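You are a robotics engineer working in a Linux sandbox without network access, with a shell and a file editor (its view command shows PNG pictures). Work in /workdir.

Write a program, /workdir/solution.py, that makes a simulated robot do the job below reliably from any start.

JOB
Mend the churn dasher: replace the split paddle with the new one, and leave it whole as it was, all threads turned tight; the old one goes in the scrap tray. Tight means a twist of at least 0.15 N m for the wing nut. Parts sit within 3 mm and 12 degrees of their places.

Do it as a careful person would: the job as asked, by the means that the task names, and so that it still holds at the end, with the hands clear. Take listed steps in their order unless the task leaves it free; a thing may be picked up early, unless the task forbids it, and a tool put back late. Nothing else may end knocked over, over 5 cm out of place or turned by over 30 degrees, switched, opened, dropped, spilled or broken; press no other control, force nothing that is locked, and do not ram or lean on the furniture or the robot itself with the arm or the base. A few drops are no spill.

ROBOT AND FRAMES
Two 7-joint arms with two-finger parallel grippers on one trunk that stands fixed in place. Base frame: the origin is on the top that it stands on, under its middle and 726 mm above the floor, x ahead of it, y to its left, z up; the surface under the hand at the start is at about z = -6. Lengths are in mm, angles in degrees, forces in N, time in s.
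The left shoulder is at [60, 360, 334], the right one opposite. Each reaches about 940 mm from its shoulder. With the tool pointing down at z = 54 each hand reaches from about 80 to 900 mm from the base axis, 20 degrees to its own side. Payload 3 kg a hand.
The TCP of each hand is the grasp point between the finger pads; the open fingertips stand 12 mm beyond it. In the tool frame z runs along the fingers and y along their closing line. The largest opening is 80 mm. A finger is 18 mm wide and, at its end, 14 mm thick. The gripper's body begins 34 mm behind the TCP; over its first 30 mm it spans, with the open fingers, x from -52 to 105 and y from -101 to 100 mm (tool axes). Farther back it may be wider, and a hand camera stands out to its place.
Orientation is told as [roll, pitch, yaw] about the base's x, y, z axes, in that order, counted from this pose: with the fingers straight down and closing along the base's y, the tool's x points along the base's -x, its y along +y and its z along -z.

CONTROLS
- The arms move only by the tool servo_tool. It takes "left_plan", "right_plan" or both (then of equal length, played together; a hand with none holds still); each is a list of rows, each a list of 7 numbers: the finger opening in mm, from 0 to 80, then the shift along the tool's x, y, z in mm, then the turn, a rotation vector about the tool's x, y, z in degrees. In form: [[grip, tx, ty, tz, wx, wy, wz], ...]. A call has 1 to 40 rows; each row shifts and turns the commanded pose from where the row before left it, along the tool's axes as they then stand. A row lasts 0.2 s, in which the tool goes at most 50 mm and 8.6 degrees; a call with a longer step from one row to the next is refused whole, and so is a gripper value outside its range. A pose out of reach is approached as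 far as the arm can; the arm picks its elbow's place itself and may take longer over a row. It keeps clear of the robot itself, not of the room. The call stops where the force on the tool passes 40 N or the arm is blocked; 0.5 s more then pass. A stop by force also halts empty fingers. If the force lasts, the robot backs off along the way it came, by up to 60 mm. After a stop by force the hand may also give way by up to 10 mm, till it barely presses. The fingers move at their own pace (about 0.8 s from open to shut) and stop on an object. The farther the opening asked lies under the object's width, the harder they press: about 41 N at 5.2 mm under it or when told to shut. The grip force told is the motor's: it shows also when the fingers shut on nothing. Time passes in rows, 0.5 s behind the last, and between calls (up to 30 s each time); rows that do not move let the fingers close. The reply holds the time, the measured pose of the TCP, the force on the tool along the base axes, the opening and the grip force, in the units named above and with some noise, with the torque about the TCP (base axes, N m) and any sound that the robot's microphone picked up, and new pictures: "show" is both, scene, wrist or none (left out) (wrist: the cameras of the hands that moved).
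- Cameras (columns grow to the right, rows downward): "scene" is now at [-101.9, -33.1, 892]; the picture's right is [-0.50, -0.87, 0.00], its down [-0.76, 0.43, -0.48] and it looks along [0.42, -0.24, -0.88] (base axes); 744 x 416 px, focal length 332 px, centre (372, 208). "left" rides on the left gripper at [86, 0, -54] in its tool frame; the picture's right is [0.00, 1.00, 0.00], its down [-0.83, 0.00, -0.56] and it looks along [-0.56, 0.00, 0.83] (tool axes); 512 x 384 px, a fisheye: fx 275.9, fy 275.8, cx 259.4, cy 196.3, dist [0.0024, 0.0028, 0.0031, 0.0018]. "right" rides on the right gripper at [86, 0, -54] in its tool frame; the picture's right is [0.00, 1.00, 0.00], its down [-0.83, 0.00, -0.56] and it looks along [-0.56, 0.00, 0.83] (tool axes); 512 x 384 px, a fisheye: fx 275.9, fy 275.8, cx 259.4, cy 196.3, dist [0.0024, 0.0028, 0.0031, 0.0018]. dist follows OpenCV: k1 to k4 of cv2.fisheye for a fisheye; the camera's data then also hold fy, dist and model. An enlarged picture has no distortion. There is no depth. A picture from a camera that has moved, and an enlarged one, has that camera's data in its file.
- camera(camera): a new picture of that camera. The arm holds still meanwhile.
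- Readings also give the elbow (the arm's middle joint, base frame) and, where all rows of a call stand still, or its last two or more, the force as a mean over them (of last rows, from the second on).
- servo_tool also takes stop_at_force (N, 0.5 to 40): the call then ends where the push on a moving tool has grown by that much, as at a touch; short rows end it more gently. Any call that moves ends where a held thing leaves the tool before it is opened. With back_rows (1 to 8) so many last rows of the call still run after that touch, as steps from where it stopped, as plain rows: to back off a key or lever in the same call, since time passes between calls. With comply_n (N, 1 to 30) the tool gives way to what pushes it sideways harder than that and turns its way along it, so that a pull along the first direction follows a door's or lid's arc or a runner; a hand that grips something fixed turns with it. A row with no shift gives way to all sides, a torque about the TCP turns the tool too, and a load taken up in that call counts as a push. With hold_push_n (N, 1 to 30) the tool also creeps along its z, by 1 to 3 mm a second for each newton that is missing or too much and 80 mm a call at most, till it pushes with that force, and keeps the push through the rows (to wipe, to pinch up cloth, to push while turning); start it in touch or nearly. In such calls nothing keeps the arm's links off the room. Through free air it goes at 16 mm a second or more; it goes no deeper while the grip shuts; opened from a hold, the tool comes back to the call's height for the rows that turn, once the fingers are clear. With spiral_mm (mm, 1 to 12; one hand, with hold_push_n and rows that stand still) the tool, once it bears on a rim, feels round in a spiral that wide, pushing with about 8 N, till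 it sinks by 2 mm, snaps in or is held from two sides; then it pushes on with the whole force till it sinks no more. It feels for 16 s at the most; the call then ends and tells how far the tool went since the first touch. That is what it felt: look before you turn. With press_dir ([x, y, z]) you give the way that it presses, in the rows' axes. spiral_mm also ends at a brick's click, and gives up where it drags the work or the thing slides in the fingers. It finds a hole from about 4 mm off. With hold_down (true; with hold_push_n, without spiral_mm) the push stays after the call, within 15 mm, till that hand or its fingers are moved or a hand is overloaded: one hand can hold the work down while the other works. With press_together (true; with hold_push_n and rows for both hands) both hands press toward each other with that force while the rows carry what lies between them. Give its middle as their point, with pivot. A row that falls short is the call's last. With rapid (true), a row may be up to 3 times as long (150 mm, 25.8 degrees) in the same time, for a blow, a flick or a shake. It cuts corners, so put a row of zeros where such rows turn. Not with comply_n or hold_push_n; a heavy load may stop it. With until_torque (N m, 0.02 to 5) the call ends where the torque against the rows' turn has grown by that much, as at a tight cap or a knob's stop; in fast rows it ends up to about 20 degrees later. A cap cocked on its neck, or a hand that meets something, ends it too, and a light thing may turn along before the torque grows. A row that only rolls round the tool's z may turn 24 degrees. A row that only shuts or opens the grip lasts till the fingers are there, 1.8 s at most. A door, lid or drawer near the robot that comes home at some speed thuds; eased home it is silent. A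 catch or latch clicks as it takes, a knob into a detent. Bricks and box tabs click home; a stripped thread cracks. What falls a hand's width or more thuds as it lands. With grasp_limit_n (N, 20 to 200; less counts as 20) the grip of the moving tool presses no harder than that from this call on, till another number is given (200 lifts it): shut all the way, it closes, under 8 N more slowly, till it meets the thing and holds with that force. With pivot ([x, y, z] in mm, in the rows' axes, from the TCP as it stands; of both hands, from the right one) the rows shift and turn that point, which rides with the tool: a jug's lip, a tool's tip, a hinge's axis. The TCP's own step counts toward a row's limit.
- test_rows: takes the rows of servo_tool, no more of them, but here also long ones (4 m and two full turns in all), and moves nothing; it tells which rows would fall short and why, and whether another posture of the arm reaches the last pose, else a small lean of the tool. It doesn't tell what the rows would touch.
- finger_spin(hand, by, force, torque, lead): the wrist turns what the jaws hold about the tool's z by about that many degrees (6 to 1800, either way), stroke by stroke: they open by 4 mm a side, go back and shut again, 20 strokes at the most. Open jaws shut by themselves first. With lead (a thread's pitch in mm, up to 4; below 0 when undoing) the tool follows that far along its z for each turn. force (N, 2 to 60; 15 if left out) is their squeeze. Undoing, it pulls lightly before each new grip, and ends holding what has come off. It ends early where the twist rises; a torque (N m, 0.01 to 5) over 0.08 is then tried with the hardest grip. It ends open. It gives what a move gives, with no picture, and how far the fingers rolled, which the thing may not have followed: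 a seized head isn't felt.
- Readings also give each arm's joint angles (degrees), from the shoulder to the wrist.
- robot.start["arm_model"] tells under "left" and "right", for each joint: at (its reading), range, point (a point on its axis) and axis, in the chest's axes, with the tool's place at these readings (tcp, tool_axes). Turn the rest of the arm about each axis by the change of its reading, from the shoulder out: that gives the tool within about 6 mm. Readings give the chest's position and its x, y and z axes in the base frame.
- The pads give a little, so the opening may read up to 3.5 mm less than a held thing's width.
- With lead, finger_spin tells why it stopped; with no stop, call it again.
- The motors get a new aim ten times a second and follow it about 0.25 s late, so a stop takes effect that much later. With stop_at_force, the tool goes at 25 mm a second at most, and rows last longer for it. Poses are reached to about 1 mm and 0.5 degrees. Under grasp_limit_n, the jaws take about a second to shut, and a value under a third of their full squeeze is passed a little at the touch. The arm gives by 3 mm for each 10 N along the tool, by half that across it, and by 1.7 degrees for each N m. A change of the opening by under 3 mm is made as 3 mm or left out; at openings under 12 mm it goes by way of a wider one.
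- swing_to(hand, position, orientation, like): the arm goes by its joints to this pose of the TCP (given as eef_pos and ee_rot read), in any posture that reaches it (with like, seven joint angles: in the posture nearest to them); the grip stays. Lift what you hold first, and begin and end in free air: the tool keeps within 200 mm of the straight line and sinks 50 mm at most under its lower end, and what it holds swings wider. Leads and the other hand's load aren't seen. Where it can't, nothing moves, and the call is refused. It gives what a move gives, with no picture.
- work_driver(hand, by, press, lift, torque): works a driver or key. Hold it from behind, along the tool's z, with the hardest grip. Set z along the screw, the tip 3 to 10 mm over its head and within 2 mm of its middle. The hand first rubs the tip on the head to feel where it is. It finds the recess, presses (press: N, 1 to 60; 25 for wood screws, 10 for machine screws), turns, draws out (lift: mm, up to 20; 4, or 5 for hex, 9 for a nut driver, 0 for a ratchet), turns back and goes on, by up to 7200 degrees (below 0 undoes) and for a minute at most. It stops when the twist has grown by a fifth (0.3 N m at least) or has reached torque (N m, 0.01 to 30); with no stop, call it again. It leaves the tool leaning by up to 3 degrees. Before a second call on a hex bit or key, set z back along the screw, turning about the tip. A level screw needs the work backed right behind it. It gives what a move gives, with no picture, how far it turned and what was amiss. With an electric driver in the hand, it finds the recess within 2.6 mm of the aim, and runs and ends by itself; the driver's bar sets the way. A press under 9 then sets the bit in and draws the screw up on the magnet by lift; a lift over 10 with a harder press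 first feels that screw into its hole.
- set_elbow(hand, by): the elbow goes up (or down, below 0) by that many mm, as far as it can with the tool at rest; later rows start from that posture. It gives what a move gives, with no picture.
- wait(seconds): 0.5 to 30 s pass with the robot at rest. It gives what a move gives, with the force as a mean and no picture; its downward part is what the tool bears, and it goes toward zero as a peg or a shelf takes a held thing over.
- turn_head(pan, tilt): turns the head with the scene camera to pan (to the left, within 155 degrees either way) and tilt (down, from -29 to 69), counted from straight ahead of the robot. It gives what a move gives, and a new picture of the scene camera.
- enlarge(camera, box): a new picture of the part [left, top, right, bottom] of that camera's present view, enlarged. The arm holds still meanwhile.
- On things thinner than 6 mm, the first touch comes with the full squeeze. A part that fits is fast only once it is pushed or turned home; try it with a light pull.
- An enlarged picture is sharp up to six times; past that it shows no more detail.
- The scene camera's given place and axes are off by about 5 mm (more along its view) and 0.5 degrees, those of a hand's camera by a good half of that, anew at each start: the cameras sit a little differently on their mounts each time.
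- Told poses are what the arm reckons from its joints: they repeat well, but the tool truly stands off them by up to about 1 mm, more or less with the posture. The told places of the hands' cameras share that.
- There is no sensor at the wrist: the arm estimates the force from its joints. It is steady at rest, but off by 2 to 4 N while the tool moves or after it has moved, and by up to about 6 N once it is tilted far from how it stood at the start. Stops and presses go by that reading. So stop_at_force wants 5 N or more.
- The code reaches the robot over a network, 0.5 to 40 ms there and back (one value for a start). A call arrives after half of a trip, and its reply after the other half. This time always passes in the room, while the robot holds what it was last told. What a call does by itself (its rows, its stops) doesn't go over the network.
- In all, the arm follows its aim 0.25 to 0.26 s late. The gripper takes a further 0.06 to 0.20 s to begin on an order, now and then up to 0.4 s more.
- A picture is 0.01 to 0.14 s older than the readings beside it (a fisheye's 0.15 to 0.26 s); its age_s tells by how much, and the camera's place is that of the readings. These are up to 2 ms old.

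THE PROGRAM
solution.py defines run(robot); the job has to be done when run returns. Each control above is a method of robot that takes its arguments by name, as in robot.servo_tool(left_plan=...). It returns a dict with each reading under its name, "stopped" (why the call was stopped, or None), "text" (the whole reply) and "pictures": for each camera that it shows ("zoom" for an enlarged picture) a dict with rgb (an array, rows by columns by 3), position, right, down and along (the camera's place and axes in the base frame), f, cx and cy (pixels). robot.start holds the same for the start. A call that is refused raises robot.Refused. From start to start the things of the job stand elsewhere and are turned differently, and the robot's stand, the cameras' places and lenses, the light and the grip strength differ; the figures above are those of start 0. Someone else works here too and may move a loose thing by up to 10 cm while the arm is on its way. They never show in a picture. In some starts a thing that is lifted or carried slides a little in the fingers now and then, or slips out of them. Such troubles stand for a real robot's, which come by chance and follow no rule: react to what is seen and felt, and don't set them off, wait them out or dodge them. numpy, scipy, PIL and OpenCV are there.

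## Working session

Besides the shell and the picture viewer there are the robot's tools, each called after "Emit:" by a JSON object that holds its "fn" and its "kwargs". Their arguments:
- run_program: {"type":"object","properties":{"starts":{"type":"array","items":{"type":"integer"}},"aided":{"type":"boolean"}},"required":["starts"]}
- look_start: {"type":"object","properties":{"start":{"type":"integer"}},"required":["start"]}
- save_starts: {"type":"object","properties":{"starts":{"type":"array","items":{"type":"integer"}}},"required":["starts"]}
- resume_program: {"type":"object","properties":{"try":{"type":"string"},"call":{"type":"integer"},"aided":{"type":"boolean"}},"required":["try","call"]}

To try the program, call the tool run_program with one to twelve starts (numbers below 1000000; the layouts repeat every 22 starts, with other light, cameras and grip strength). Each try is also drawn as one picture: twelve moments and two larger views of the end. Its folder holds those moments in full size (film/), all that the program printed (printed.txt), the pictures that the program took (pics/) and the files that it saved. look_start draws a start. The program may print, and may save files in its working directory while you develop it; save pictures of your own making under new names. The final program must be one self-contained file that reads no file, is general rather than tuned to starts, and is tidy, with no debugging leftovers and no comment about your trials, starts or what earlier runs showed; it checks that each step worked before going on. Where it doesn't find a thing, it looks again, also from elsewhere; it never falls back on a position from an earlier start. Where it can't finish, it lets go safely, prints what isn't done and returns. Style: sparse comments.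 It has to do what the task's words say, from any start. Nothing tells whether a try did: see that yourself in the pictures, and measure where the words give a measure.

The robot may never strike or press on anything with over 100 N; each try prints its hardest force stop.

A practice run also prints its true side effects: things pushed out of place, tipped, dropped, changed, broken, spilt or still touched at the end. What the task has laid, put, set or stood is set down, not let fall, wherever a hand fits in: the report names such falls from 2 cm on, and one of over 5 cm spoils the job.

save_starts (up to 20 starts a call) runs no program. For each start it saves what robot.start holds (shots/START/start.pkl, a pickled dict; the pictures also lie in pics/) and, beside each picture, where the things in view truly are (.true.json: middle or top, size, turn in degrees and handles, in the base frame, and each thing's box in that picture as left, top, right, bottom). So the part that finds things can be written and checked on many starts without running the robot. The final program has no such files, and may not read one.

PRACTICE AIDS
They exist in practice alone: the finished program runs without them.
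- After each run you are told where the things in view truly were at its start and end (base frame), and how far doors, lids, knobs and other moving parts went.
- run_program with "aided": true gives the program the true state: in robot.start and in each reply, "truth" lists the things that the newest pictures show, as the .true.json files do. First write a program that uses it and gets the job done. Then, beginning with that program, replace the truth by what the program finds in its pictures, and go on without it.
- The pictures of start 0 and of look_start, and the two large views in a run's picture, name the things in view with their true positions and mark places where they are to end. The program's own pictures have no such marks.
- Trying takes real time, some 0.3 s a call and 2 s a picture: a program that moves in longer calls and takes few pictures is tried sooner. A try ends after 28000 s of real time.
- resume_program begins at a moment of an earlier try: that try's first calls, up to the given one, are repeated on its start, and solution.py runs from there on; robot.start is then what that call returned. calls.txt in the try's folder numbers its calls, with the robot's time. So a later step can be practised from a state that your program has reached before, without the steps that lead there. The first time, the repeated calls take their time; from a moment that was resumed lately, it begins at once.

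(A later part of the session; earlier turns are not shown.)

```bash
cd /workdir && cat src/70_bench.py
```

```text
class Bench:
    """What is known of the table and the things on it, and the looks that keep it up to date."""

    def __init__(self, robot):
        self.robot, self.head = robot, Camera(robot, "scene")
        self.arms = [Arm(robot, "left"), Arm(robot, "right")]
        self.stand, self.tray = Thing("dasher", stand_shape()), Thing("scrap tray", tray_shape())
        self.old = paddle("split paddle", Overview.dark, frame(80 * Z))
        self.new = paddle("new paddle", Overview.wood, frame(80 * Z))
        self.nut = wing_nut(frame(173.5 * Z))
        self.upper = paddle("upper paddle", Overview.wood, frame(129.6 * Z, turn(Z, 90)))
        self.upper.sweeps = [DRAG]
        above = [ring("spacer", Overview.white, 6.1, 14, frame(115.7 * Z)), self.upper,
                 ring("brass collar", Overview.brass, 3.3, 8, frame(165.5 * Z)), self.nut]
        self.stack, self.whole = [self.old, *above], [self.new, *above]
        self.things = [self.stand, self.tray, self.old, *self.whole]
        self.table, self.leaflets, self.walls, self.workplace, self.spots = 0.0, [], [], [], np.zeros((0, 3))

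    def solids(self, *but):
        boards = [solid for T in self.leaflets for solid in placed(T, LEAFLET)]
        return boards + [solid for thing in self.things if thing not in but for solid in thing.solids()]

    def outskirts(self):
        """Away from the job's things, the hands keep high over whatever else may stand there."""
        sides = [turn(Z, yaw) for yaw in range(0, 360, 45)] if self.workplace else []
        return [block((max(self.workplace @ R @ X) + 330, 3000), (-3000, 3000), (-900, 360), frame(R=R)) for R in sides]

    def space(self, arm, *but, resting=True):
        other = self.arms[arm is self.arms[0]]
        centres, radii, _ = other.kin.balls(other.rest if resting else other.q, finger_balls(other.width))
        feet = [apply(part.pose, part.shape.points)[:, 2].min() for part in but if part and part.pose is not None]
        top = block((-3000, 3000), (-3000, 3000), (-900, max(min([self.table, *feet]), self.table - 4)))
        return Space(arm, [*self.solids(*but), *self.walls, top], self.outskirts(), (centres[0], radii))

    def overview(self, view, *but, near=(150, 0)):
        balls = [arm.kin.balls(arm.q) for arm in self.arms]
        solids = ROBOT_SOLIDS + self.solids(*but)
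        for arm in self.arms:
            solids += arm.blockers()
        return Overview(view, self.table, solids, (np.vstack([b[0][0] for b in balls]), np.r_[balls[0][1], balls[1][1]]),
                        near)

    def face(self, pan):
        self.head.lens = View(self.robot.turn_head(pan=float(pan), tilt=69)["pictures"]["scene"])
        return self.head.lens

    def tip(self):
        return apply(self.stand.pose, TIP * Z)

    def on_shaft(self, pose):
        return norm(pose[:2, 3] - self.stand.pose[:2, 3]) < 6

    def over_tray(self, point):
        return self.tray.pose is not None and (abs(apply(inverse(self.tray.pose), point)[:2]) < (76, 51)).all()

    def scrapped(self):
        return self.old.pose is not None and self.over_tray(self.old.centre())

    def way_in(self, part, pose, grip):
        """Tool poses from free air down to the grip. At the shaft it starts to one side, to see the tip."""
        T = pose @ grip
        if not self.on_shaft(pose):
            return [shifted(T, rise * Z) for rise in (70, 30, 0)]
        rise = self.tip()[2] + 16 - pose[2, 3]
        aside = (20 * T[:3, 1] - 20 * np.cross(Z, T[:3, 1]) + 6 * Z) * (part is not self.nut)
        return [shifted(T, rise * Z + aside)] + [shifted(T, share * rise * Z) for share in (1, 0.5, 0)]

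    def dasher(self):
        shape = Shape().join(self.stand.shape)
        for part in self.stack:
            shape.join(part.shape, part.seat if part.pose is None else inverse(self.stand.pose) @ part.pose)
        return shape

    def put_dasher(self, T):
        for part in self.stack:
            part.pose = T @ (part.seat if part.pose is None else inverse(self.stand.pose) @ part.pose)
        self.stand.pose, self.table = T, T[2, 3]

    def survey(self):
        """Finds the dasher, the tray, the obstacles and the bare table with the head camera."""
        views, trays, boards = {}, [], []
        for pan in (90, -90, 0, 150, -150):
            views[pan] = self.face(pan)
            seen = self.overview(views[pan])
            trays.append(seen.tray())
            boards.append(seen.leaflet())
            if 0 in views and min(max(score for _, score in found) for found in (trays, boards)) > 0.65:
                break
        T, score = max(trays, key=lambda found: found[1])
        self.tray.pose = T if score > 0.45 else None
        for T, score in sorted(boards, key=lambda found: -found[1]):
            if score > 0.5 and all(norm(T[:3, 3] - other[:3, 3]) > 350 for other in self.leaflets):
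                self.leaflets.append(T)
        log("survey", *[s for _, s in trays + boards])
        votes = [self.overview(view).wall_votes() for view in views.values()]
        self.walls = wall_solids(*map(np.concatenate, zip(*votes)))
        if not any(self.spot_dasher(self.overview(self.face(pan))) for pan in PANS):
            raise Trouble("the dasher is nowhere to be seen")
        any(self.spot(self.new, self.head, self.face(pan), self.stand.pose[:3, 3]) for pan in PANS)
        self.workplace = [thing.centre() for thing in self.things if thing.pose is not None]
        self.find_spots(self.overview(views[0]))
        if self.new.pose is not None:
            self.keep_clear(self.new.centre(), 150, 1.5)
        self.choose_rests()

    def spot_dasher(self, seen):
        """Looks closely at each patch of light wood until one is the dasher's upper paddle."""
        for pixel in seen.specks(seen.wood(), 100)[:8]:
            T = frame(seen.view.on_level(pixel, self.table + 158) - 158 * Z)
            close = self.head.zoom(apply(T, [0 * Z, TIP * Z]), 85)
            for _ in range(2):
                starts = [T @ frame(R=turn(Z, yaw)) for yaw in range(0, 180, 30)]
                T, score = best_fit(close, self.dasher(), starts, freedom([25 * X, 25 * Y], [18 * Z]), ROBOT_SOLIDS)
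            log("dasher", T[:3, 3], score)
            if score > 0.5:
                marks = [lattice(side * np.arange(95, 135, 5), (-9, 0, 9), 35) for side in (1, -1)]
                colours = seen.view.sample(seen.view.pixels(apply(T, marks)))
                crank_side = np.argmax((colours[..., 0] - colours[..., 1]).max(1))
                self.put_dasher(T @ frame(R=turn(Z, 180 * crank_side)))
                return True
        return False

    def spot_tray(self, seen):
        T, score = seen.tray()
        log("spot tray", score, T is not None and T[:3, 3])
        if score > 0.6:
            self.tray.pose = T
            self.workplace.append(self.tray.centre())
        return score > 0.6

    def spot(self, thing, camera, view, near):
        """Searches a whole picture for a loose thing, and takes its pose from a closer look."""
        seen, thing.pose, best = self.overview(view, self.tray, thing, near=near[:2]), None, thing.good_fit
        if thing is self.tray:
            return self.spot_tray(seen)
        blockers = ROBOT_SOLIDS + self.solids() + [solid for arm in self.arms for solid in arm.blockers()]
        for pixel in seen.specks(thing.tint(seen), thing.size)[:5]:
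            point = view.on_level(pixel, self.table + 0.5 * thing.height) * (1, 1, 0) + self.table * Z
            point[2] += 4 * self.over_tray(point)
            close = camera.zoom([point + thing.middle], thing.size / 2 + 30)
            starts = [thing.resting(point, turn(Z, yaw) @ R) for R in (np.eye(3), *thing.fallen)
                      for yaw in range(0, 360 if thing is self.nut else 180, 30)]
            reach = 5 + thing.size / 5
            T, score = best_fit(close, thing.shape, starts, freedom([reach * X, reach * Y], [18 * Z]), blockers)
            score *= min(1, 1.3 * len(thing.shape.seen(close, T, blockers)[0]) / (len(thing.shape.seen(close, T)[0]) + 1))
            log("spot", thing.name, camera.name, T[:3, 3], T[2, :3], score)
            if score > best:
                thing.pose, best = T, score
            if best > 0.6:
                break
        return thing.pose is not None

    def find_spots(self, seen):
        """Lists bare places to put parts down, priced by how far they lie outside what surely is table."""
        corners = [(0, 0)] + [apply(T, half * (x, y, 0))[:2] for T, half, _ in self.solids()
                              if T[2, 3] < 30 and norm(T[:3, 3] - self.stand.pose[:3, 3]) < 750
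                              for x in (1, -1) for y in (1, -1)]
        hull = cv2.convexHull(np.float32(corners))
        grid = np.dstack(np.meshgrid(np.arange(-300, 800, 3.0), np.arange(-800, 800, 3.0), self.table))
        pixels = seen.view.pixels(grid)
        bare = seen.view.sample(pixels, np.float32(seen.bare())) * seen.view.inside(pixels)
        clean = ndimage.uniform_filter(bare, 27) > 0.985
        spots = [(x, y, -cv2.pointPolygonTest(hull, (x, y), True)) for x, y, _ in grid[::9, ::9][clean[::9, ::9]]]
        self.spots = np.reshape([(x, y, max(out, 0) / 40) for x, y, out in spots if out < 110], (-1, 3))

    def parking(self, part, R=np.eye(3)):
        """Poses in which the part could stand on the table, each with its price."""
        points = self.spots * (1, 1, 0) + (self.table + 15) * Z
        loose = distance(points, self.solids(part, self.stand, *self.stack))
        fixed = distance(points, [*ROBOT_SOLIDS, *self.stand.solids(), *self.walls])
        drawbacks = [self.spots[:, 2], (100 - loose) / 35, (90 - fixed) / 30, (120 - points[:, 0]) / 30]
        prices = norm(points - self.stand.pose[:3, 3]) / 250 + np.maximum(drawbacks, 0).sum(0)
        return [(prices[i], part.resting(points[i] - 15 * Z, self.stand.pose[:3, :3] @ turn(Z, yaw) @ R))
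                for i in np.argsort(prices) if min(loose[i], fixed[i]) > part.size / 2 + 25 for yaw in range(0, 360, 45)]

    def keep_clear(self, point, radius, price=3):
        self.spots[norm(self.spots[:, :2] - point[:2]) < radius, 2] += price

    def shun(self, arm):
        """Steers later plans away from the posture and the place at which the arm has had a setback."""
        arm.shunned.append(arm.goal)
        self.keep_clear(arm.kin.frames(arm.goal)[-1][0, :3, 3], 50)

    def in_tray(self, part):
        """Poses in which the part could stand or lie in the tray, each with its price."""
        return [(abs(x) / 20 + abs(skew) / 35, self.tray.pose @ part.resting(np.array([x, 0, 4]), turn(Z, end + skew) @ R))
                for R in (np.eye(3), turn(X, 90), turn(X, -90)) for x in (0, 18, -18)
                for end in (0, 180) for skew in (0, 35, -35)]

    def choose_rests(self, shrug=0):
        """Has each arm rest with its shoulder turned out of the way of the dasher, and by shrug further."""
        for arm in self.arms:
            toward = (self.stand.pose[:3, 3] - arm.kin.shoulder)[:2]
            facing = arm.kin.sign[0] * heading(toward)
            postures = np.array([REST] + [(facing, -back, 0, back + 40, 0, 100, 0) for back in (50, 30, 10)], float)
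            postures[1:, 0] += shrug * (norm(toward) < 250)
            centres, radii, links = arm.kin.balls(postures)
            gaps = (norm(centres[..., :2] - self.stand.pose[:2, 3]) - radii)[:, links <= 1].min(1)
            worth = np.minimum(gaps, 135) - np.arange(4) - 999 * (self.space(arm).room(postures, 6) < 10)
            arm.rest = postures[worth.argmax()]

    def locate(self, arm):
        """Takes the dasher's place and heading from a hand camera that sees all of it."""
        T = self.stand.pose
        for reach in (20, 6):
            view = arm.zoom(apply(T, [70 * Z, TIP * Z]), 65)
            T, score = fit(view, self.dasher(), T, reach * freedom([X, Y, Z], [Z / 2]), arm.blockers())
            log("locate", score, T[:3, 3], heading(T[:3, 0]))
        if score > 0.5:
            self.put_dasher(T)
        return score > 0.5

    def sight_shaft(self, arm):
        """Trims the dasher's place to where this arm, as it stands, sees the tip. Returns the picture."""
        view = arm.zoom([self.tip()], 32)
        ray = unit(view.eye - self.tip())
        slides = [X, Y, Z] if ray[2] < 0.9 and len(self.stack) > 3 else [X, Y]
        T, score = fit(view, self.dasher(), self.stand.pose, 3 * freedom(slides, [Z]), arm.blockers())
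        log("shaft", score, T[:3, 3], heading(T[:3, 0]), len(slides))
        T = frame((T if score > 0.3 else self.stand.pose)[:3, 3], self.stand.pose[:3, :3])
        across = unit(np.cross(ray, view.T[:3, :2].T))
        closer, score = fit(view, tip_shape(), T, freedom(1.5 * across), arm.blockers() + self.solids(self.stand))
        log("tip", score, closer[:3, 3] - T[:3, 3])
        self.put_dasher(closer if score > GOOD_FIT and self.nut not in self.stack else T)
        return view

    def sight(self, arm, thing, reach):
        """Corrects a thing's pose from a close look by this arm's camera; false if it is not there."""
        view = arm.zoom(apply(thing.pose, thing.shape.points), reach + 6)
        turns = [] if thing.round and abs(thing.pose[2, 2]) > 0.9 else [min(reach, 12) * Z]
        for tilts in ([], [12 * X, 12 * Y]):
            ways = freedom([reach * X, reach * Y, min(reach, 5) * Z], turns + tilts)
            T, score = fit(view, thing.shape, thing.pose, ways, arm.blockers() + self.solids(thing))
            if score > 0.6 or thing.pose[2, 2] > 0.9 or thing.round:
                break
        log("sight", thing.name, score, T[:3, 3] - thing.pose[:3, 3], wrap(heading(T[:3, 0]) - heading(thing.pose[:3, 0])))
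        thing.lose(thing.pose)
        if score > thing.good_fit:
            thing.pose = T
        return thing.pose is not None

    def inspect(self, arm):
        """Measures how the part lies in the fingers."""
        axes, part, expected = arm.T[:3, :3].T, arm.load, arm.T @ arm.held
        view = arm.zoom(apply(expected, part.shape.points), 14)
        ways = freedom(axes * [[8], [1.5], [8]], [15 * axes[1]] + [35 * expected[:3, 2]] * (part is self.nut))
        near, far = (fit(view, part.shape, expected, share * ways, placed(arm.T, hand_solids(arm.width)))
                     for share in (0.25, 1))
        T, score = far if far[1] > near[1] + 0.12 else near
        log("near/far", near[1], far[1])
        log("held", part.name, score, (inverse(expected) @ T)[:3, 3], rotvec((inverse(expected) @ T)[:3, :3]))
        if score >= GOOD_FIT:
            arm.held = inverse(arm.T) @ T
        return score >= GOOD_FIT

    def sight_nut(self, arm):
        """Measures how the wing nut stands on the thread; false if it is not there."""
        view = self.sight_shaft(arm)
        starts = [self.stand.pose @ shifted(self.nut.seat, 3 * Z) @ spin for spin in self.nut.turns[:6]]
        T, score = best_fit(view, self.nut.shape, starts, freedom([0.3 * X, 0.3 * Y, 5 * Z], [18 * Z]), arm.blockers())
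        log("nut", score, T[:3, 3] - self.stand.pose[:3, 3], heading(T[:3, 0]))
        self.nut.lose(T)
        if score >= GOOD_FIT:
            self.nut.pose = T
        return score >= GOOD_FIT

    def sight_seated(self, arm, part):
        """Looks for the part on its seat, and trims the dasher's height by it; false if it is not there."""
        part.pose = self.stand.pose @ part.seat
        if self.sight(arm, part, 3):
            self.put_dasher(shifted(self.stand.pose, 0.7 * self.rise(part) * Z))
        return part.pose is not None

    def rise(self, part):
        """How far a part on the shaft stands above its seat."""
        return (part.pose - self.stand.pose @ part.seat)[2, 3]

    def realign(self, shift):
        """Passes a correction of the dasher's place on to the other things that the head camera found."""
        for thing in (self.tray, self.new):
            if thing.pose is not None:
                thing.pose = shifted(thing.pose, shift)
        self.leaflets = [shifted(T, shift) for T in self.leaflets]
        self.spots += shift * (1, 1, 0)
```

```bash
cd /workdir && cat src/80_plan.py src/90_job.py
```

```text
Plan = namedtuple("Plan", "cost arm grasp source pick part target place", defaults=[None] * 7)


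class Planner:
    """Chooses the arm, the grasp and the postures for taking a part from where it is to a target."""

    def __init__(self, bench, part):
        self.bench, self.part, self.known = bench, part, {}
        self.spaces = {arm: bench.space(arm, part) for arm in bench.arms}

    def cheapest(self, arm, poses, opening, q):
        key = arm, poses[0].tobytes(), len(poses)
            self.known[key] = self.spaces[arm].postures(poses, opening)
        postures, costs = self.known[key]
        costs = costs + np.abs(postures - q) @ SWEEP / 500
        costs = costs + sum(2.0 * (np.abs(postures - bad).max(1) < 25) for bad in arm.shunned[-5:])
        return (costs.min(), postures[costs.argmin()]) if len(costs) else (np.inf, None)

    def reach(self, arm, pose, grasp, q, taking=False):
        poses = self.bench.way_in(self.part, pose, grasp.take if taking else grasp.T)
        if self.bench.on_shaft(pose):
            if not grasp.neat or taking and grasp.take is not grasp.T:
                return np.inf, None
            poses += [moved(poses[-1], pose[:3, 3], np.r_[0, 0, 0, yaw * Z]) for yaw in self.part.sweeps]
        return self.cheapest(arm, poses, grasp.opening, q)

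    def picks(self, rough=False):
        for arm in self.bench.arms:
            if arm.load is self.part:
                return [Plan(0, arm, arm.grasp._replace(T=inverse(arm.held)), None, arm.q, self.part)]
        plans = []
        choices = list(product(self.part.pinches(), [np.eye(4)]) if rough else product(self.part.grasps, self.part.flips))
        for arm, other in zip(self.bench.arms, self.bench.arms[::-1]):
            change = 1.5 * (np.abs(other.q - other.rest).max() > 25)
            for grasp, flip in choices:
                cost, q = self.reach(arm, self.part.pose @ flip, grasp, arm.q, True)
                if q is not None:
                    plans.append(Plan(cost + grasp.cost + change, arm, grasp, self.part.pose @ flip, q, self.part))
        return sorted(plans, key=lambda plan: plan.cost)

    def direct(self, picks, targets, useful=lambda target: True):
        """The cheapest way to one of the priced targets with a single grasp, or None."""
        options = []
        for pick in picks:
            closing = pick.arm.kin.frames(pick.pick)[-1][0, :3, 1]
            options += [(pick.cost + price + 0.4 * norm(target[:3, :3] @ pick.grasp.T[:3, 1] - closing), pick, target)
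                        for price, target in targets]
        best, patience = Plan(np.inf), 40
        for bound, pick, target in sorted(options, key=lambda option: option[0])[:4000]:
            patience -= best.cost < bound + 5
            if bound + 1 > best.cost or not patience:
                break
            cost, q = self.reach(pick.arm, target, pick.grasp, pick.pick) if useful(target) else (np.inf, None)
            if bound + cost < best.cost:
                cost += 2 * (not Route(self.spaces[pick.arm], pick.pick, q, finger_balls(30)).plain())
                best = min(best, pick._replace(cost=bound + cost, target=target, place=q), key=lambda plan: plan.cost)
        return best if best.arm else None

    def relay(self, picks, R, takers):
        """A way to a place on the table, with the axes R, at which one of the takers can go on."""
        def useful(pose):
            return any(self.reach(arm, pose @ flip, grasp, arm.q, True)[0] + min(grasp.cost, 2) < 6
                       for arm, grasp in takers for flip in self.part.flips)

        return self.direct(picks, self.bench.parking(self.part, R), useful) if takers else None

    def toward(self, targets):
        """A way to a target; else to a place for a change of grasp, to its feet, or at least to more room."""
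        part, picks = self.part, self.picks()
        plan = self.direct(picks, targets)
        takers = list(product(self.bench.arms, part.grasps))
        if plan is None or plan.cost > max(14, picks[0].cost + 7):
            for limit in (8,) if plan else (8, 99):
                finishers = [(arm, grasp) for arm, grasp in takers
                             if any(self.reach(arm, target, grasp, arm.q)[0] < limit for _, target in targets[:60])]
                relay = self.relay(picks, np.eye(3), finishers)
                if relay and (plan is None or relay.cost + 4 < plan.cost):
                    return relay
            if not finishers:
                return plan
        if plan is None and picks and picks[0].grasp.T[2, 2] > -0.6:
            plan = self.direct(picks, self.bench.parking(part, aim(0, 45) @ picks[0].grasp.T[:3, :3].T))
        if plan is None and part.pose is not None:
            plan = self.relay(self.picks(rough=True)[:6], part.pose[:3, :3], takers)
        return plan

    def make_room(self):
        """A way to take the nearest loose part from beside this one."""
        bench, part = self.bench, self.part
        loose = [other for other in bench.whole if other not in (part, *bench.stack) and other.pose is not None]
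        gaps = {other: norm(other.centre() - part.centre()) for other in loose if part.pose is not None}
        for other in sorted(gaps, key=gaps.get):
            bench.keep_clear(part.centre(), 200)
            plan = gaps[other] < 200 and Planner(bench, other).toward(bench.parking(other))
            if plan:
                return plan
        if part.pose is not None and part not in bench.stack:
            part.lose(part.pose)
        raise Setback(f"no hand can bring the {part.name} to its place")

    def at_nut(self):
        """The arm, its posture and the middle of the half turn in which it works the nut."""
        grasp, plans = self.part.grasps[0], []
        for arm, spin in product(self.bench.arms, self.part.turns):
            cost, q = self.reach(arm, self.part.pose @ spin, grasp, arm.q)
            plans.append(Plan(cost, arm, grasp, self.part.pose @ spin, q))
        return min(plans, key=lambda plan: plan.cost)

    def vantage(self, point, span, yaws, leans):
        """An arm and a posture in which its camera looks at the point from span mm away."""
        plans = []
        for arm, yaw, lean in product([arm for arm in self.bench.arms if arm.load] or self.bench.arms, yaws, leans):
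            R = aim(yaw, lean)
            cost, q = self.cheapest(arm, [frame(point - R @ apply(arm.mount, span * Z), R)], 80, arm.q)
            plans.append(Plan(cost, arm, pick=q))
        return min(plans, key=lambda plan: plan.cost, default=Plan(np.inf))


class Mender:
    """Works through the job, choosing each step from the state of the bench."""

    def __init__(self, robot):
        self.bench = Bench(robot)
        self.arm, self.fumbles, self.shrugs = self.bench.arms[0], 0, cycle([0])
        self.tight = self.checked = False

    def left_to_do(self):
        bench = self.bench
        jobs = ["put the split paddle in the scrap tray"] * (not bench.scrapped())
        jobs += [f"fit the {part.name}" for part in bench.whole if part not in bench.stack]
        return jobs + ["tighten the wing nut"] * (not self.tight) + ["check the dasher"] * (not self.checked)

    def work(self):
        self.prepare()
        setbacks = 0
        while self.left_to_do():
            try:
                self.step()
            except Setback as setback:
                print(f"Trying again: {setback}.")
                log("SETBACK", setback)
                if setback.dropped:
                    self.look_on_shaft(setback.dropped)
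                self.bench.shun(self.arm)
                self.fumbles, setbacks = self.fumbles + 1, setbacks + 1
                if self.fumbles % 3 == 0:
                    self.bench.choose_rests(next(self.shrugs))
                if setbacks > 25:
                    raise Trouble(setback) from None

    def prepare(self):
        bench = self.bench
        for arm in bench.arms:
            for q in ((arm.q + arm.rest) / 2, arm.rest):
                arm.swing(q, bench.space(arm, resting=False))
        bench.survey()
        rough = bench.stand.pose[:3, 3]
        for yaws in (range(0, 360, 30), [0], [90], [180], [270]):
            if self.look_at(rough + 140 * Z, 260, yaws) and bench.locate(self.arm):
                break
        else:
            raise Trouble("the hand cameras do not find the dasher")
        bench.realign(bench.stand.pose[:3, 3] - rough)
        costs = {}
        for shrug in range(-30, 31, 5):
            bench.choose_rests(shrug)
            costs[shrug] = Planner(bench, bench.nut).at_nut().cost + abs(shrug) / 30
        self.shrugs = cycle(sorted(costs, key=costs.get)[:3])
        bench.choose_rests(next(self.shrugs))

    def step(self):
        bench, held = self.bench, self.arm.load
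        lost = [thing for thing in bench.things if thing.pose is None and thing is not held]
        stripped = bench.stack == bench.whole[:len(bench.stack)]
        if lost:
            self.find(lost[0])
        elif held is bench.old or not (held or bench.scrapped() or bench.stack[1:] and not stripped):
            self.scrap()
        elif not stripped or held and (held is not bench.whole[len(bench.stack)] or self.fumbles > 1):
            self.set_aside(held or bench.stack[-1])
        elif bench.stack != bench.whole:
            self.put_on(bench.whole[len(bench.stack)])
        elif not self.tight:
            self.work_nut(-1, self.do_up)
        else:
            self.check()

    def swing(self, arm, goal):
        """Takes the arm to the posture; the way is planned anew whenever the arm has strayed from it."""
        space = self.bench.space(arm, resting=False)
        extra = finger_balls(arm.width) + (load_balls(arm.load, arm.held) if arm.load else [])
        for _ in range(6):
            for q in Route(space, arm.q, goal, extra).postures():
                arm.swing(q, space)
                log("swing", arm.name, q, np.abs(arm.q - q).max(), arm.stray(q), arm.q)
                if arm.stray(q) > 20:
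                    break
            if np.allclose(q, goal) and arm.stray(goal) < 45:
                return
        raise Setback(f"the {arm.name} arm does not keep to its way")

    def rest(self, *but):
        for arm in self.bench.arms:
            if arm not in but and np.abs(arm.q - arm.rest).max() > 12:
                self.swing(arm, arm.rest)

    def travel(self, arm, goal):
        self.rest(arm)
        self.arm, arm.goal = arm, goal
        if not arm.calibrated and not arm.load:
            arm.calibrate()
        self.swing(arm, goal)

    def look_at(self, point, span, yaws, leans=(-15, 0)):
        plan = Planner(self.bench, None).vantage(point, span, yaws, leans)
        if plan.pick is not None:
            self.travel(plan.arm, plan.pick)
        return plan.pick is not None

    @contextmanager
    def reaching(self, opening):
        """However the work below ends, the hand rises to its present height, opened unless it holds a part."""
        height = self.arm.T[2, 3]
        try:
            yield
        finally:
            self.rise(height, opening)

    def rise(self, height, opening):
        arm = self.arm
        if not arm.load and arm.opening != opening:
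            arm.grip(opening)
        top = shifted(arm.T, max(height - arm.T[2, 3], 0) * Z)
        try:
            if all(arm.feel(top, force=12) for _ in range(3)):
                if arm.load:
                    arm.lose("is stuck")
                raise Trouble(f"the {arm.name} hand is caught")
        except Setback as setback:
            if setback.dropped:
                self.rise(height, opening)
            raise

    def look_on_shaft(self, part):
        """A part that was let go or lost over the shaft counts as fitted if it is seen on its seat."""
        bench = self.bench
        if norm(self.arm.T[:2, 3] - bench.tip()[:2]) < 60:
            if bench.sight_nut(self.arm) if part is bench.nut else bench.sight_seated(self.arm, part):
                bench.stack.append(part)

    def leads(self, thing):
        """Places to search for a lost thing, the likeliest first."""
        bench, last = self.bench, thing.last * (1, 1, 0)
        if bench.spot(thing, self.arm, self.arm.view(), last):
            yield thing.centre()
        yield last
        for pan in PANS:
            self.rest()
            if bench.spot(thing, bench.head, bench.face(pan), last):
                yield thing.centre()
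        for reach, yaw in product((120, 350), range(0, 360, 60)):
            yield last + turn(Z, yaw) @ X * reach

    def find(self, thing):
        """A thing counts as found once two looks from different places agree."""
        for point in self.leads(thing):
            for span in (230, 180):
                thing.pose = None
                with suppress(Setback):
                    if self.look_at(point, span + thing.size, range(0, 360, 30), (0, 20)):
                        self.bench.spot(thing, self.arm, self.arm.view(), point)
                if thing.pose is None:
                    break
                if norm((thing.centre() - point)[:2]) < 20:
                    self.bench.workplace.append(point)
                    return
                point = thing.centre()
        raise Trouble(f"the {thing.name} is nowhere to be seen")

    def fetch(self, part, targets):
        """Gets the part into a hand and carries it to over one of the targets, by way of the table if need be."""
        for _ in range(8):
            if self.arm.load is not part and part.pose is None:
                self.find(part)
            planner = Planner(self.bench, part)
            plan = planner.toward(targets) or planner.make_room()
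            log("plan", plan.part.name, plan.cost, plan.arm.name, plan.grasp.T[:3, 3], plan.grasp.T[2, 2], plan.target[:3, 3])
            if self.arm.load is not part:
                self.pick(plan)
            self.travel(plan.arm, plan.place)
            if any(plan.target is target for _, target in targets):
                return plan
            self.put_down(plan)
        raise Trouble(f"no hand gets a good hold of the {part.name}")

    def way_in(self, part, pose, grip, opening):
        """The tool's way to the part's pose as it has just been measured, once it proves to be free."""
        way = self.bench.way_in(part, pose, grip)[1:]
        self.bench.space(self.arm, part).confirm(way, opening)
        return way

    def pick(self, plan):
        bench, arm, grasp, part = self.bench, plan.arm, plan.grasp, plan.part
        part.pose = plan.source
        self.travel(arm, plan.pick)
        arm.grip(grasp.opening)
        with self.reaching(grasp.opening):
            for reach in (12, 4):
                if part in bench.stack:
                    bench.sight_shaft(arm)
                elif not bench.sight(arm, part, reach):
                    raise Setback(f"the {part.name} is not where it was")
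                way = self.way_in(part, part.pose, grasp.take, grasp.opening)
                arm.move(way[0])
            arm.feel(shifted(way[-1], 6 * Z))
            arm.feel(shifted(way[-1], -2.5 * Z * (part.pose[2, 2] < 0.5)), 1.5, 6)
            self.close(way[-1], grasp, part)
            arm.hold(part, grasp)
            self.fumbles = 0
            if part in bench.stack:
                bench.stack.remove(part)

    def close(self, T, grasp, part):
        arm = self.arm
        if norm(arm.T[:3, 3] - T[:3, 3] + Z) < 3.5:
            arm.grip(0)
        log('gripped', arm.width, arm.T[:3, 3] - T[:3, 3])
        if not (grasp.width - 3.5 if grasp.neat else 3) < arm.width < grasp.width + 2.5:
            raise Setback(f"the fingers missed the {part.name}")

    def unspun(self, target):
        """The target, turned about the upright to how the held part points now."""
        spin = rotvec((self.arm.T @ self.arm.held)[:3, :3] @ target[:3, :3].T)[2]
        return frame(target[:3, 3], turn(Z, spin) @ target[:3, :3])

    def lower(self, T, leeway):
        """Lowers the held part until it bears on something; true if that is within leeway of the tool pose T."""
        arm = self.arm
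        for _ in range(3):
            if arm.T[2, 3] > T[2, 3] + leeway + 5 and arm.feel(shifted(T, (leeway + 2) * Z)):
                log("bumped", arm.T[:3, 3] - T[:3, 3], arm.force)
                continue
            touched = arm.feel(shifted(T, -(leeway + 4) * Z), 1.2, 6)
            log("lowered", touched, arm.T[:3, 3] - T[:3, 3], arm.force)
            if arm.T[2, 3] < T[2, 3] + 1.5:
                return touched or arm.T[2, 3] > T[2, 3] - leeway
        return arm.T[2, 3] < T[2, 3] + leeway

    def put_down(self, plan):
        bench, arm, part = self.bench, self.arm, self.arm.load
        leeway = 4 if bench.inspect(arm) else 12
        T = self.way_in(part, self.unspun(plan.target), inverse(arm.held), plan.grasp.opening)[-1]
        with self.reaching(plan.grasp.opening):
            arm.move(shifted(T, 55 * Z))
            if not self.lower(T, leeway + 3 * self.fumbles):
                if part is bench.old:
                    bench.tray.lose(bench.tray.pose)
                raise Setback(f"the {part.name} found no footing")
            arm.load, part.pose = None, arm.T @ arm.held
        if abs(part.pose[2, :3]).max() < 0.98:
            part.lose(part.pose)
        else:
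            bench.sight(arm, part, 4)

    def set_aside(self, part):
        if part is self.bench.nut and part in self.bench.stack:
            self.work_nut(1, self.undo)
        self.put_down(self.fetch(part, self.bench.parking(part)))

    def scrap(self):
        bench, tray = self.bench, self.bench.tray
        plan, expected = self.fetch(bench.old, bench.in_tray(bench.old)), tray.pose
        if not bench.sight(self.arm, tray, 25):
            raise Setback("the scrap tray is not where it was")
        self.put_down(plan._replace(target=tray.pose @ inverse(expected) @ plan.target))

    def put_on(self, part):
        bench = self.bench
        plan = self.fetch(part, [(0, bench.stand.pose @ part.seat @ spin) for spin in part.turns])
        arm, seat = self.arm, inverse(bench.stand.pose) @ plan.target
        if part is bench.nut:
            arm.roll(90)
        with self.reaching(plan.grasp.opening):
            bench.sight_shaft(arm)
            if not bench.inspect(arm):
                raise Setback(f"the {part.name} has shifted in the fingers")
            target = bench.stand.pose @ seat if len(part.turns) == 2 else self.unspun(bench.stand.pose @ seat)
            T = self.way_in(part, target, inverse(arm.held), plan.grasp.opening)[-1]
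            over = TIP - seat[2, 3]
            arm.move(shifted(T, (over + 10) * Z))
            for height in (5, 3, 2):
                arm.move(shifted(T, (over + height) * Z))
                log("hover", arm.T[:3, 3] - T[:3, 3] - over * Z)
            arm.feel(shifted(T, (over - 7) * Z), 1.0, 6)
            depth = over - (arm.T[2, 3] - T[2, 3])
            log("entered", depth, arm.T[:3, 3] - T[:3, 3], arm.force)
            if depth < 1.5:
                raise Setback(f"the {part.name} missed the shaft")
            if part is bench.nut:
                self.start_thread()
            elif not self.lower(T, 3):
                raise Setback(f"the {part.name} did not go down to its seat")
            arm.load = None
            if part is bench.upper:
                arm.wind(bench.tip(), DRAG)
        self.look_on_shaft(part)
        if part not in bench.stack:
            raise Setback(f"the {part.name} is not on its seat")

    def comes_off(self):
        """Pulls lightly at the nut in the fingers; if the thread holds it, the pull is taken back."""
        arm, start = self.arm, self.arm.T
        arm.rows([(0, 0, -1.75, 0, 0, 0)] * 2)
        log("pull", arm.T[2, 3] - start[2, 3], arm.force)
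        if arm.T[2, 3] - start[2, 3] > 0.8 and not arm.feel(shifted(start, 9 * Z), 1.0, 6):
            return True
        arm.rows([(0, 0, 3, 0, 0, 0)])
        return False

    def start_thread(self):
        arm, nut = self.arm, self.bench.nut
        arm.load = None
        arm.wind(self.bench.tip(), -180, until_torque=0.6)
        log("wound", arm.force, arm.moment)
        if self.comes_off():
            arm.load = nut
            raise Setback("the wing nut did not catch the thread")

    def work_nut(self, way, stroke):
        """Turns the nut by half turns, up the thread (way 1) or down (-1), until a stroke reports success."""
        bench, nut = self.bench, self.bench.nut
        _, arm, grasp, source, posture, *_ = Planner(bench, nut).at_nut()
        if posture is None:
            raise Trouble("no hand can turn the wing nut")
        self.travel(arm, posture)
        if not bench.sight_nut(arm):
            bench.stack.remove(nut)
            raise Setback("the wing nut is not on the shaft")
        rise = np.clip(bench.rise(nut), 0, 7)
        angle = wrap(heading(nut.pose[:3, 0]) - heading(source[:3, 0]), 180)
        with self.reaching(grasp.opening):
            for _ in range(24):
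                T = frame(apply(bench.stand.pose @ nut.seat, rise * Z), turn(Z, angle) @ source[:3, :3]) @ grasp.T
                arm.grip(grasp.opening)
                arm.roll(angle - wrap(heading(arm.T[:3, 0]) - heading(source[:3, 0])))
                for _ in range(3):
                    if norm(arm.T[:3, 3] - T[:3, 3]) > 1:
                        arm.feel(T)
                log("at nut", rise, arm.T[:3, 3] - T[:3, 3])
                self.close(T, grasp, nut)
                if stroke(90 * way - angle, rise):
                    return
                rise, angle = np.clip(rise + PITCH * (90 * way - angle) / 360, 0, 7), -90 * way
            raise Setback("the wing nut turns without end")

    def undo(self, angle, rise):
        arm, nut = self.arm, self.bench.nut
        if arm.roll(angle, until_torque=2.5):
            raise Setback("the wing nut does not give")
        if rise > 3.5 and self.comes_off():
            arm.hold(nut, nut.grasps[0])
            self.bench.stack.remove(nut)
        return arm.load is nut

    def do_up(self, angle, rise):
        """A stroke that stops is proved by two short pushes: the twist is the torque that goes as the fingers open."""
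        arm, end = self.arm, heading(self.arm.T[:3, 0]) + angle
        while arm.roll(angle, 23.0 if rise > 2 else 10.0, until_torque=4 * TIGHT):
            angle = wrap(end - heading(arm.T[:3, 0]) + 90) - 80
            log("stop", arm.moment[2], angle)
            if angle > 2:
                break
            loaded = []
            for _ in range(2):
                arm.roll(-5)
                loaded.append(arm.moment[2])
            arm.grip(30)
            twist = np.mean(loaded) - arm.twist()
            log("twist", np.mean(loaded), twist)
            self.tight = twist > 2 * TIGHT
            if self.tight:
                break
            arm.grip(0)
        return self.tight

    def check(self):
        """A nut that has bound above its seat is taken off again."""
        bench, nut = self.bench, self.bench.nut
        for yaws in ((), range(0, 180, 30), range(180, 360, 30)):
            self.look_at(bench.tip(), 180, yaws)
            nut.pose = bench.stand.pose @ nut.seat
            if bench.sight_nut(self.arm) and bench.rise(nut) < 2.5:
                log("final rise", bench.rise(nut))
                self.checked = True
                return
        self.tight, nut.pose = False, bench.stand.pose @ nut.seat
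        self.set_aside(nut)
        raise Setback("the wing nut did not go down to its seat")

    def withdraw(self):
        """Sets down whatever is still held, and takes the hands clear."""
        arm = self.arm
        for _ in range(3):
            with suppress(Setback, Trouble):
                if arm.load:
                    self.set_aside(arm.load)
        with suppress(Setback, Trouble):
            if arm.load:
                with self.reaching(arm.width + 20):
                    arm.feel(shifted(arm.T, (self.bench.table - arm.T[2, 3]) * Z))
                    arm.load = None
        with suppress(Setback, Trouble):
            self.rest()


def run(robot):
    mender = Mender(robot)
    try:
        mender.work()
    except (Trouble, Setback, robot.Refused) as trouble:
        log("TROUBLE", trouble)
        print(f"Stopped: {trouble}. Not done: {', '.join(mender.left_to_do())}.")
    else:
        print("The dasher is mended and the split paddle is in the scrap tray.")
    mender.withdraw()
```

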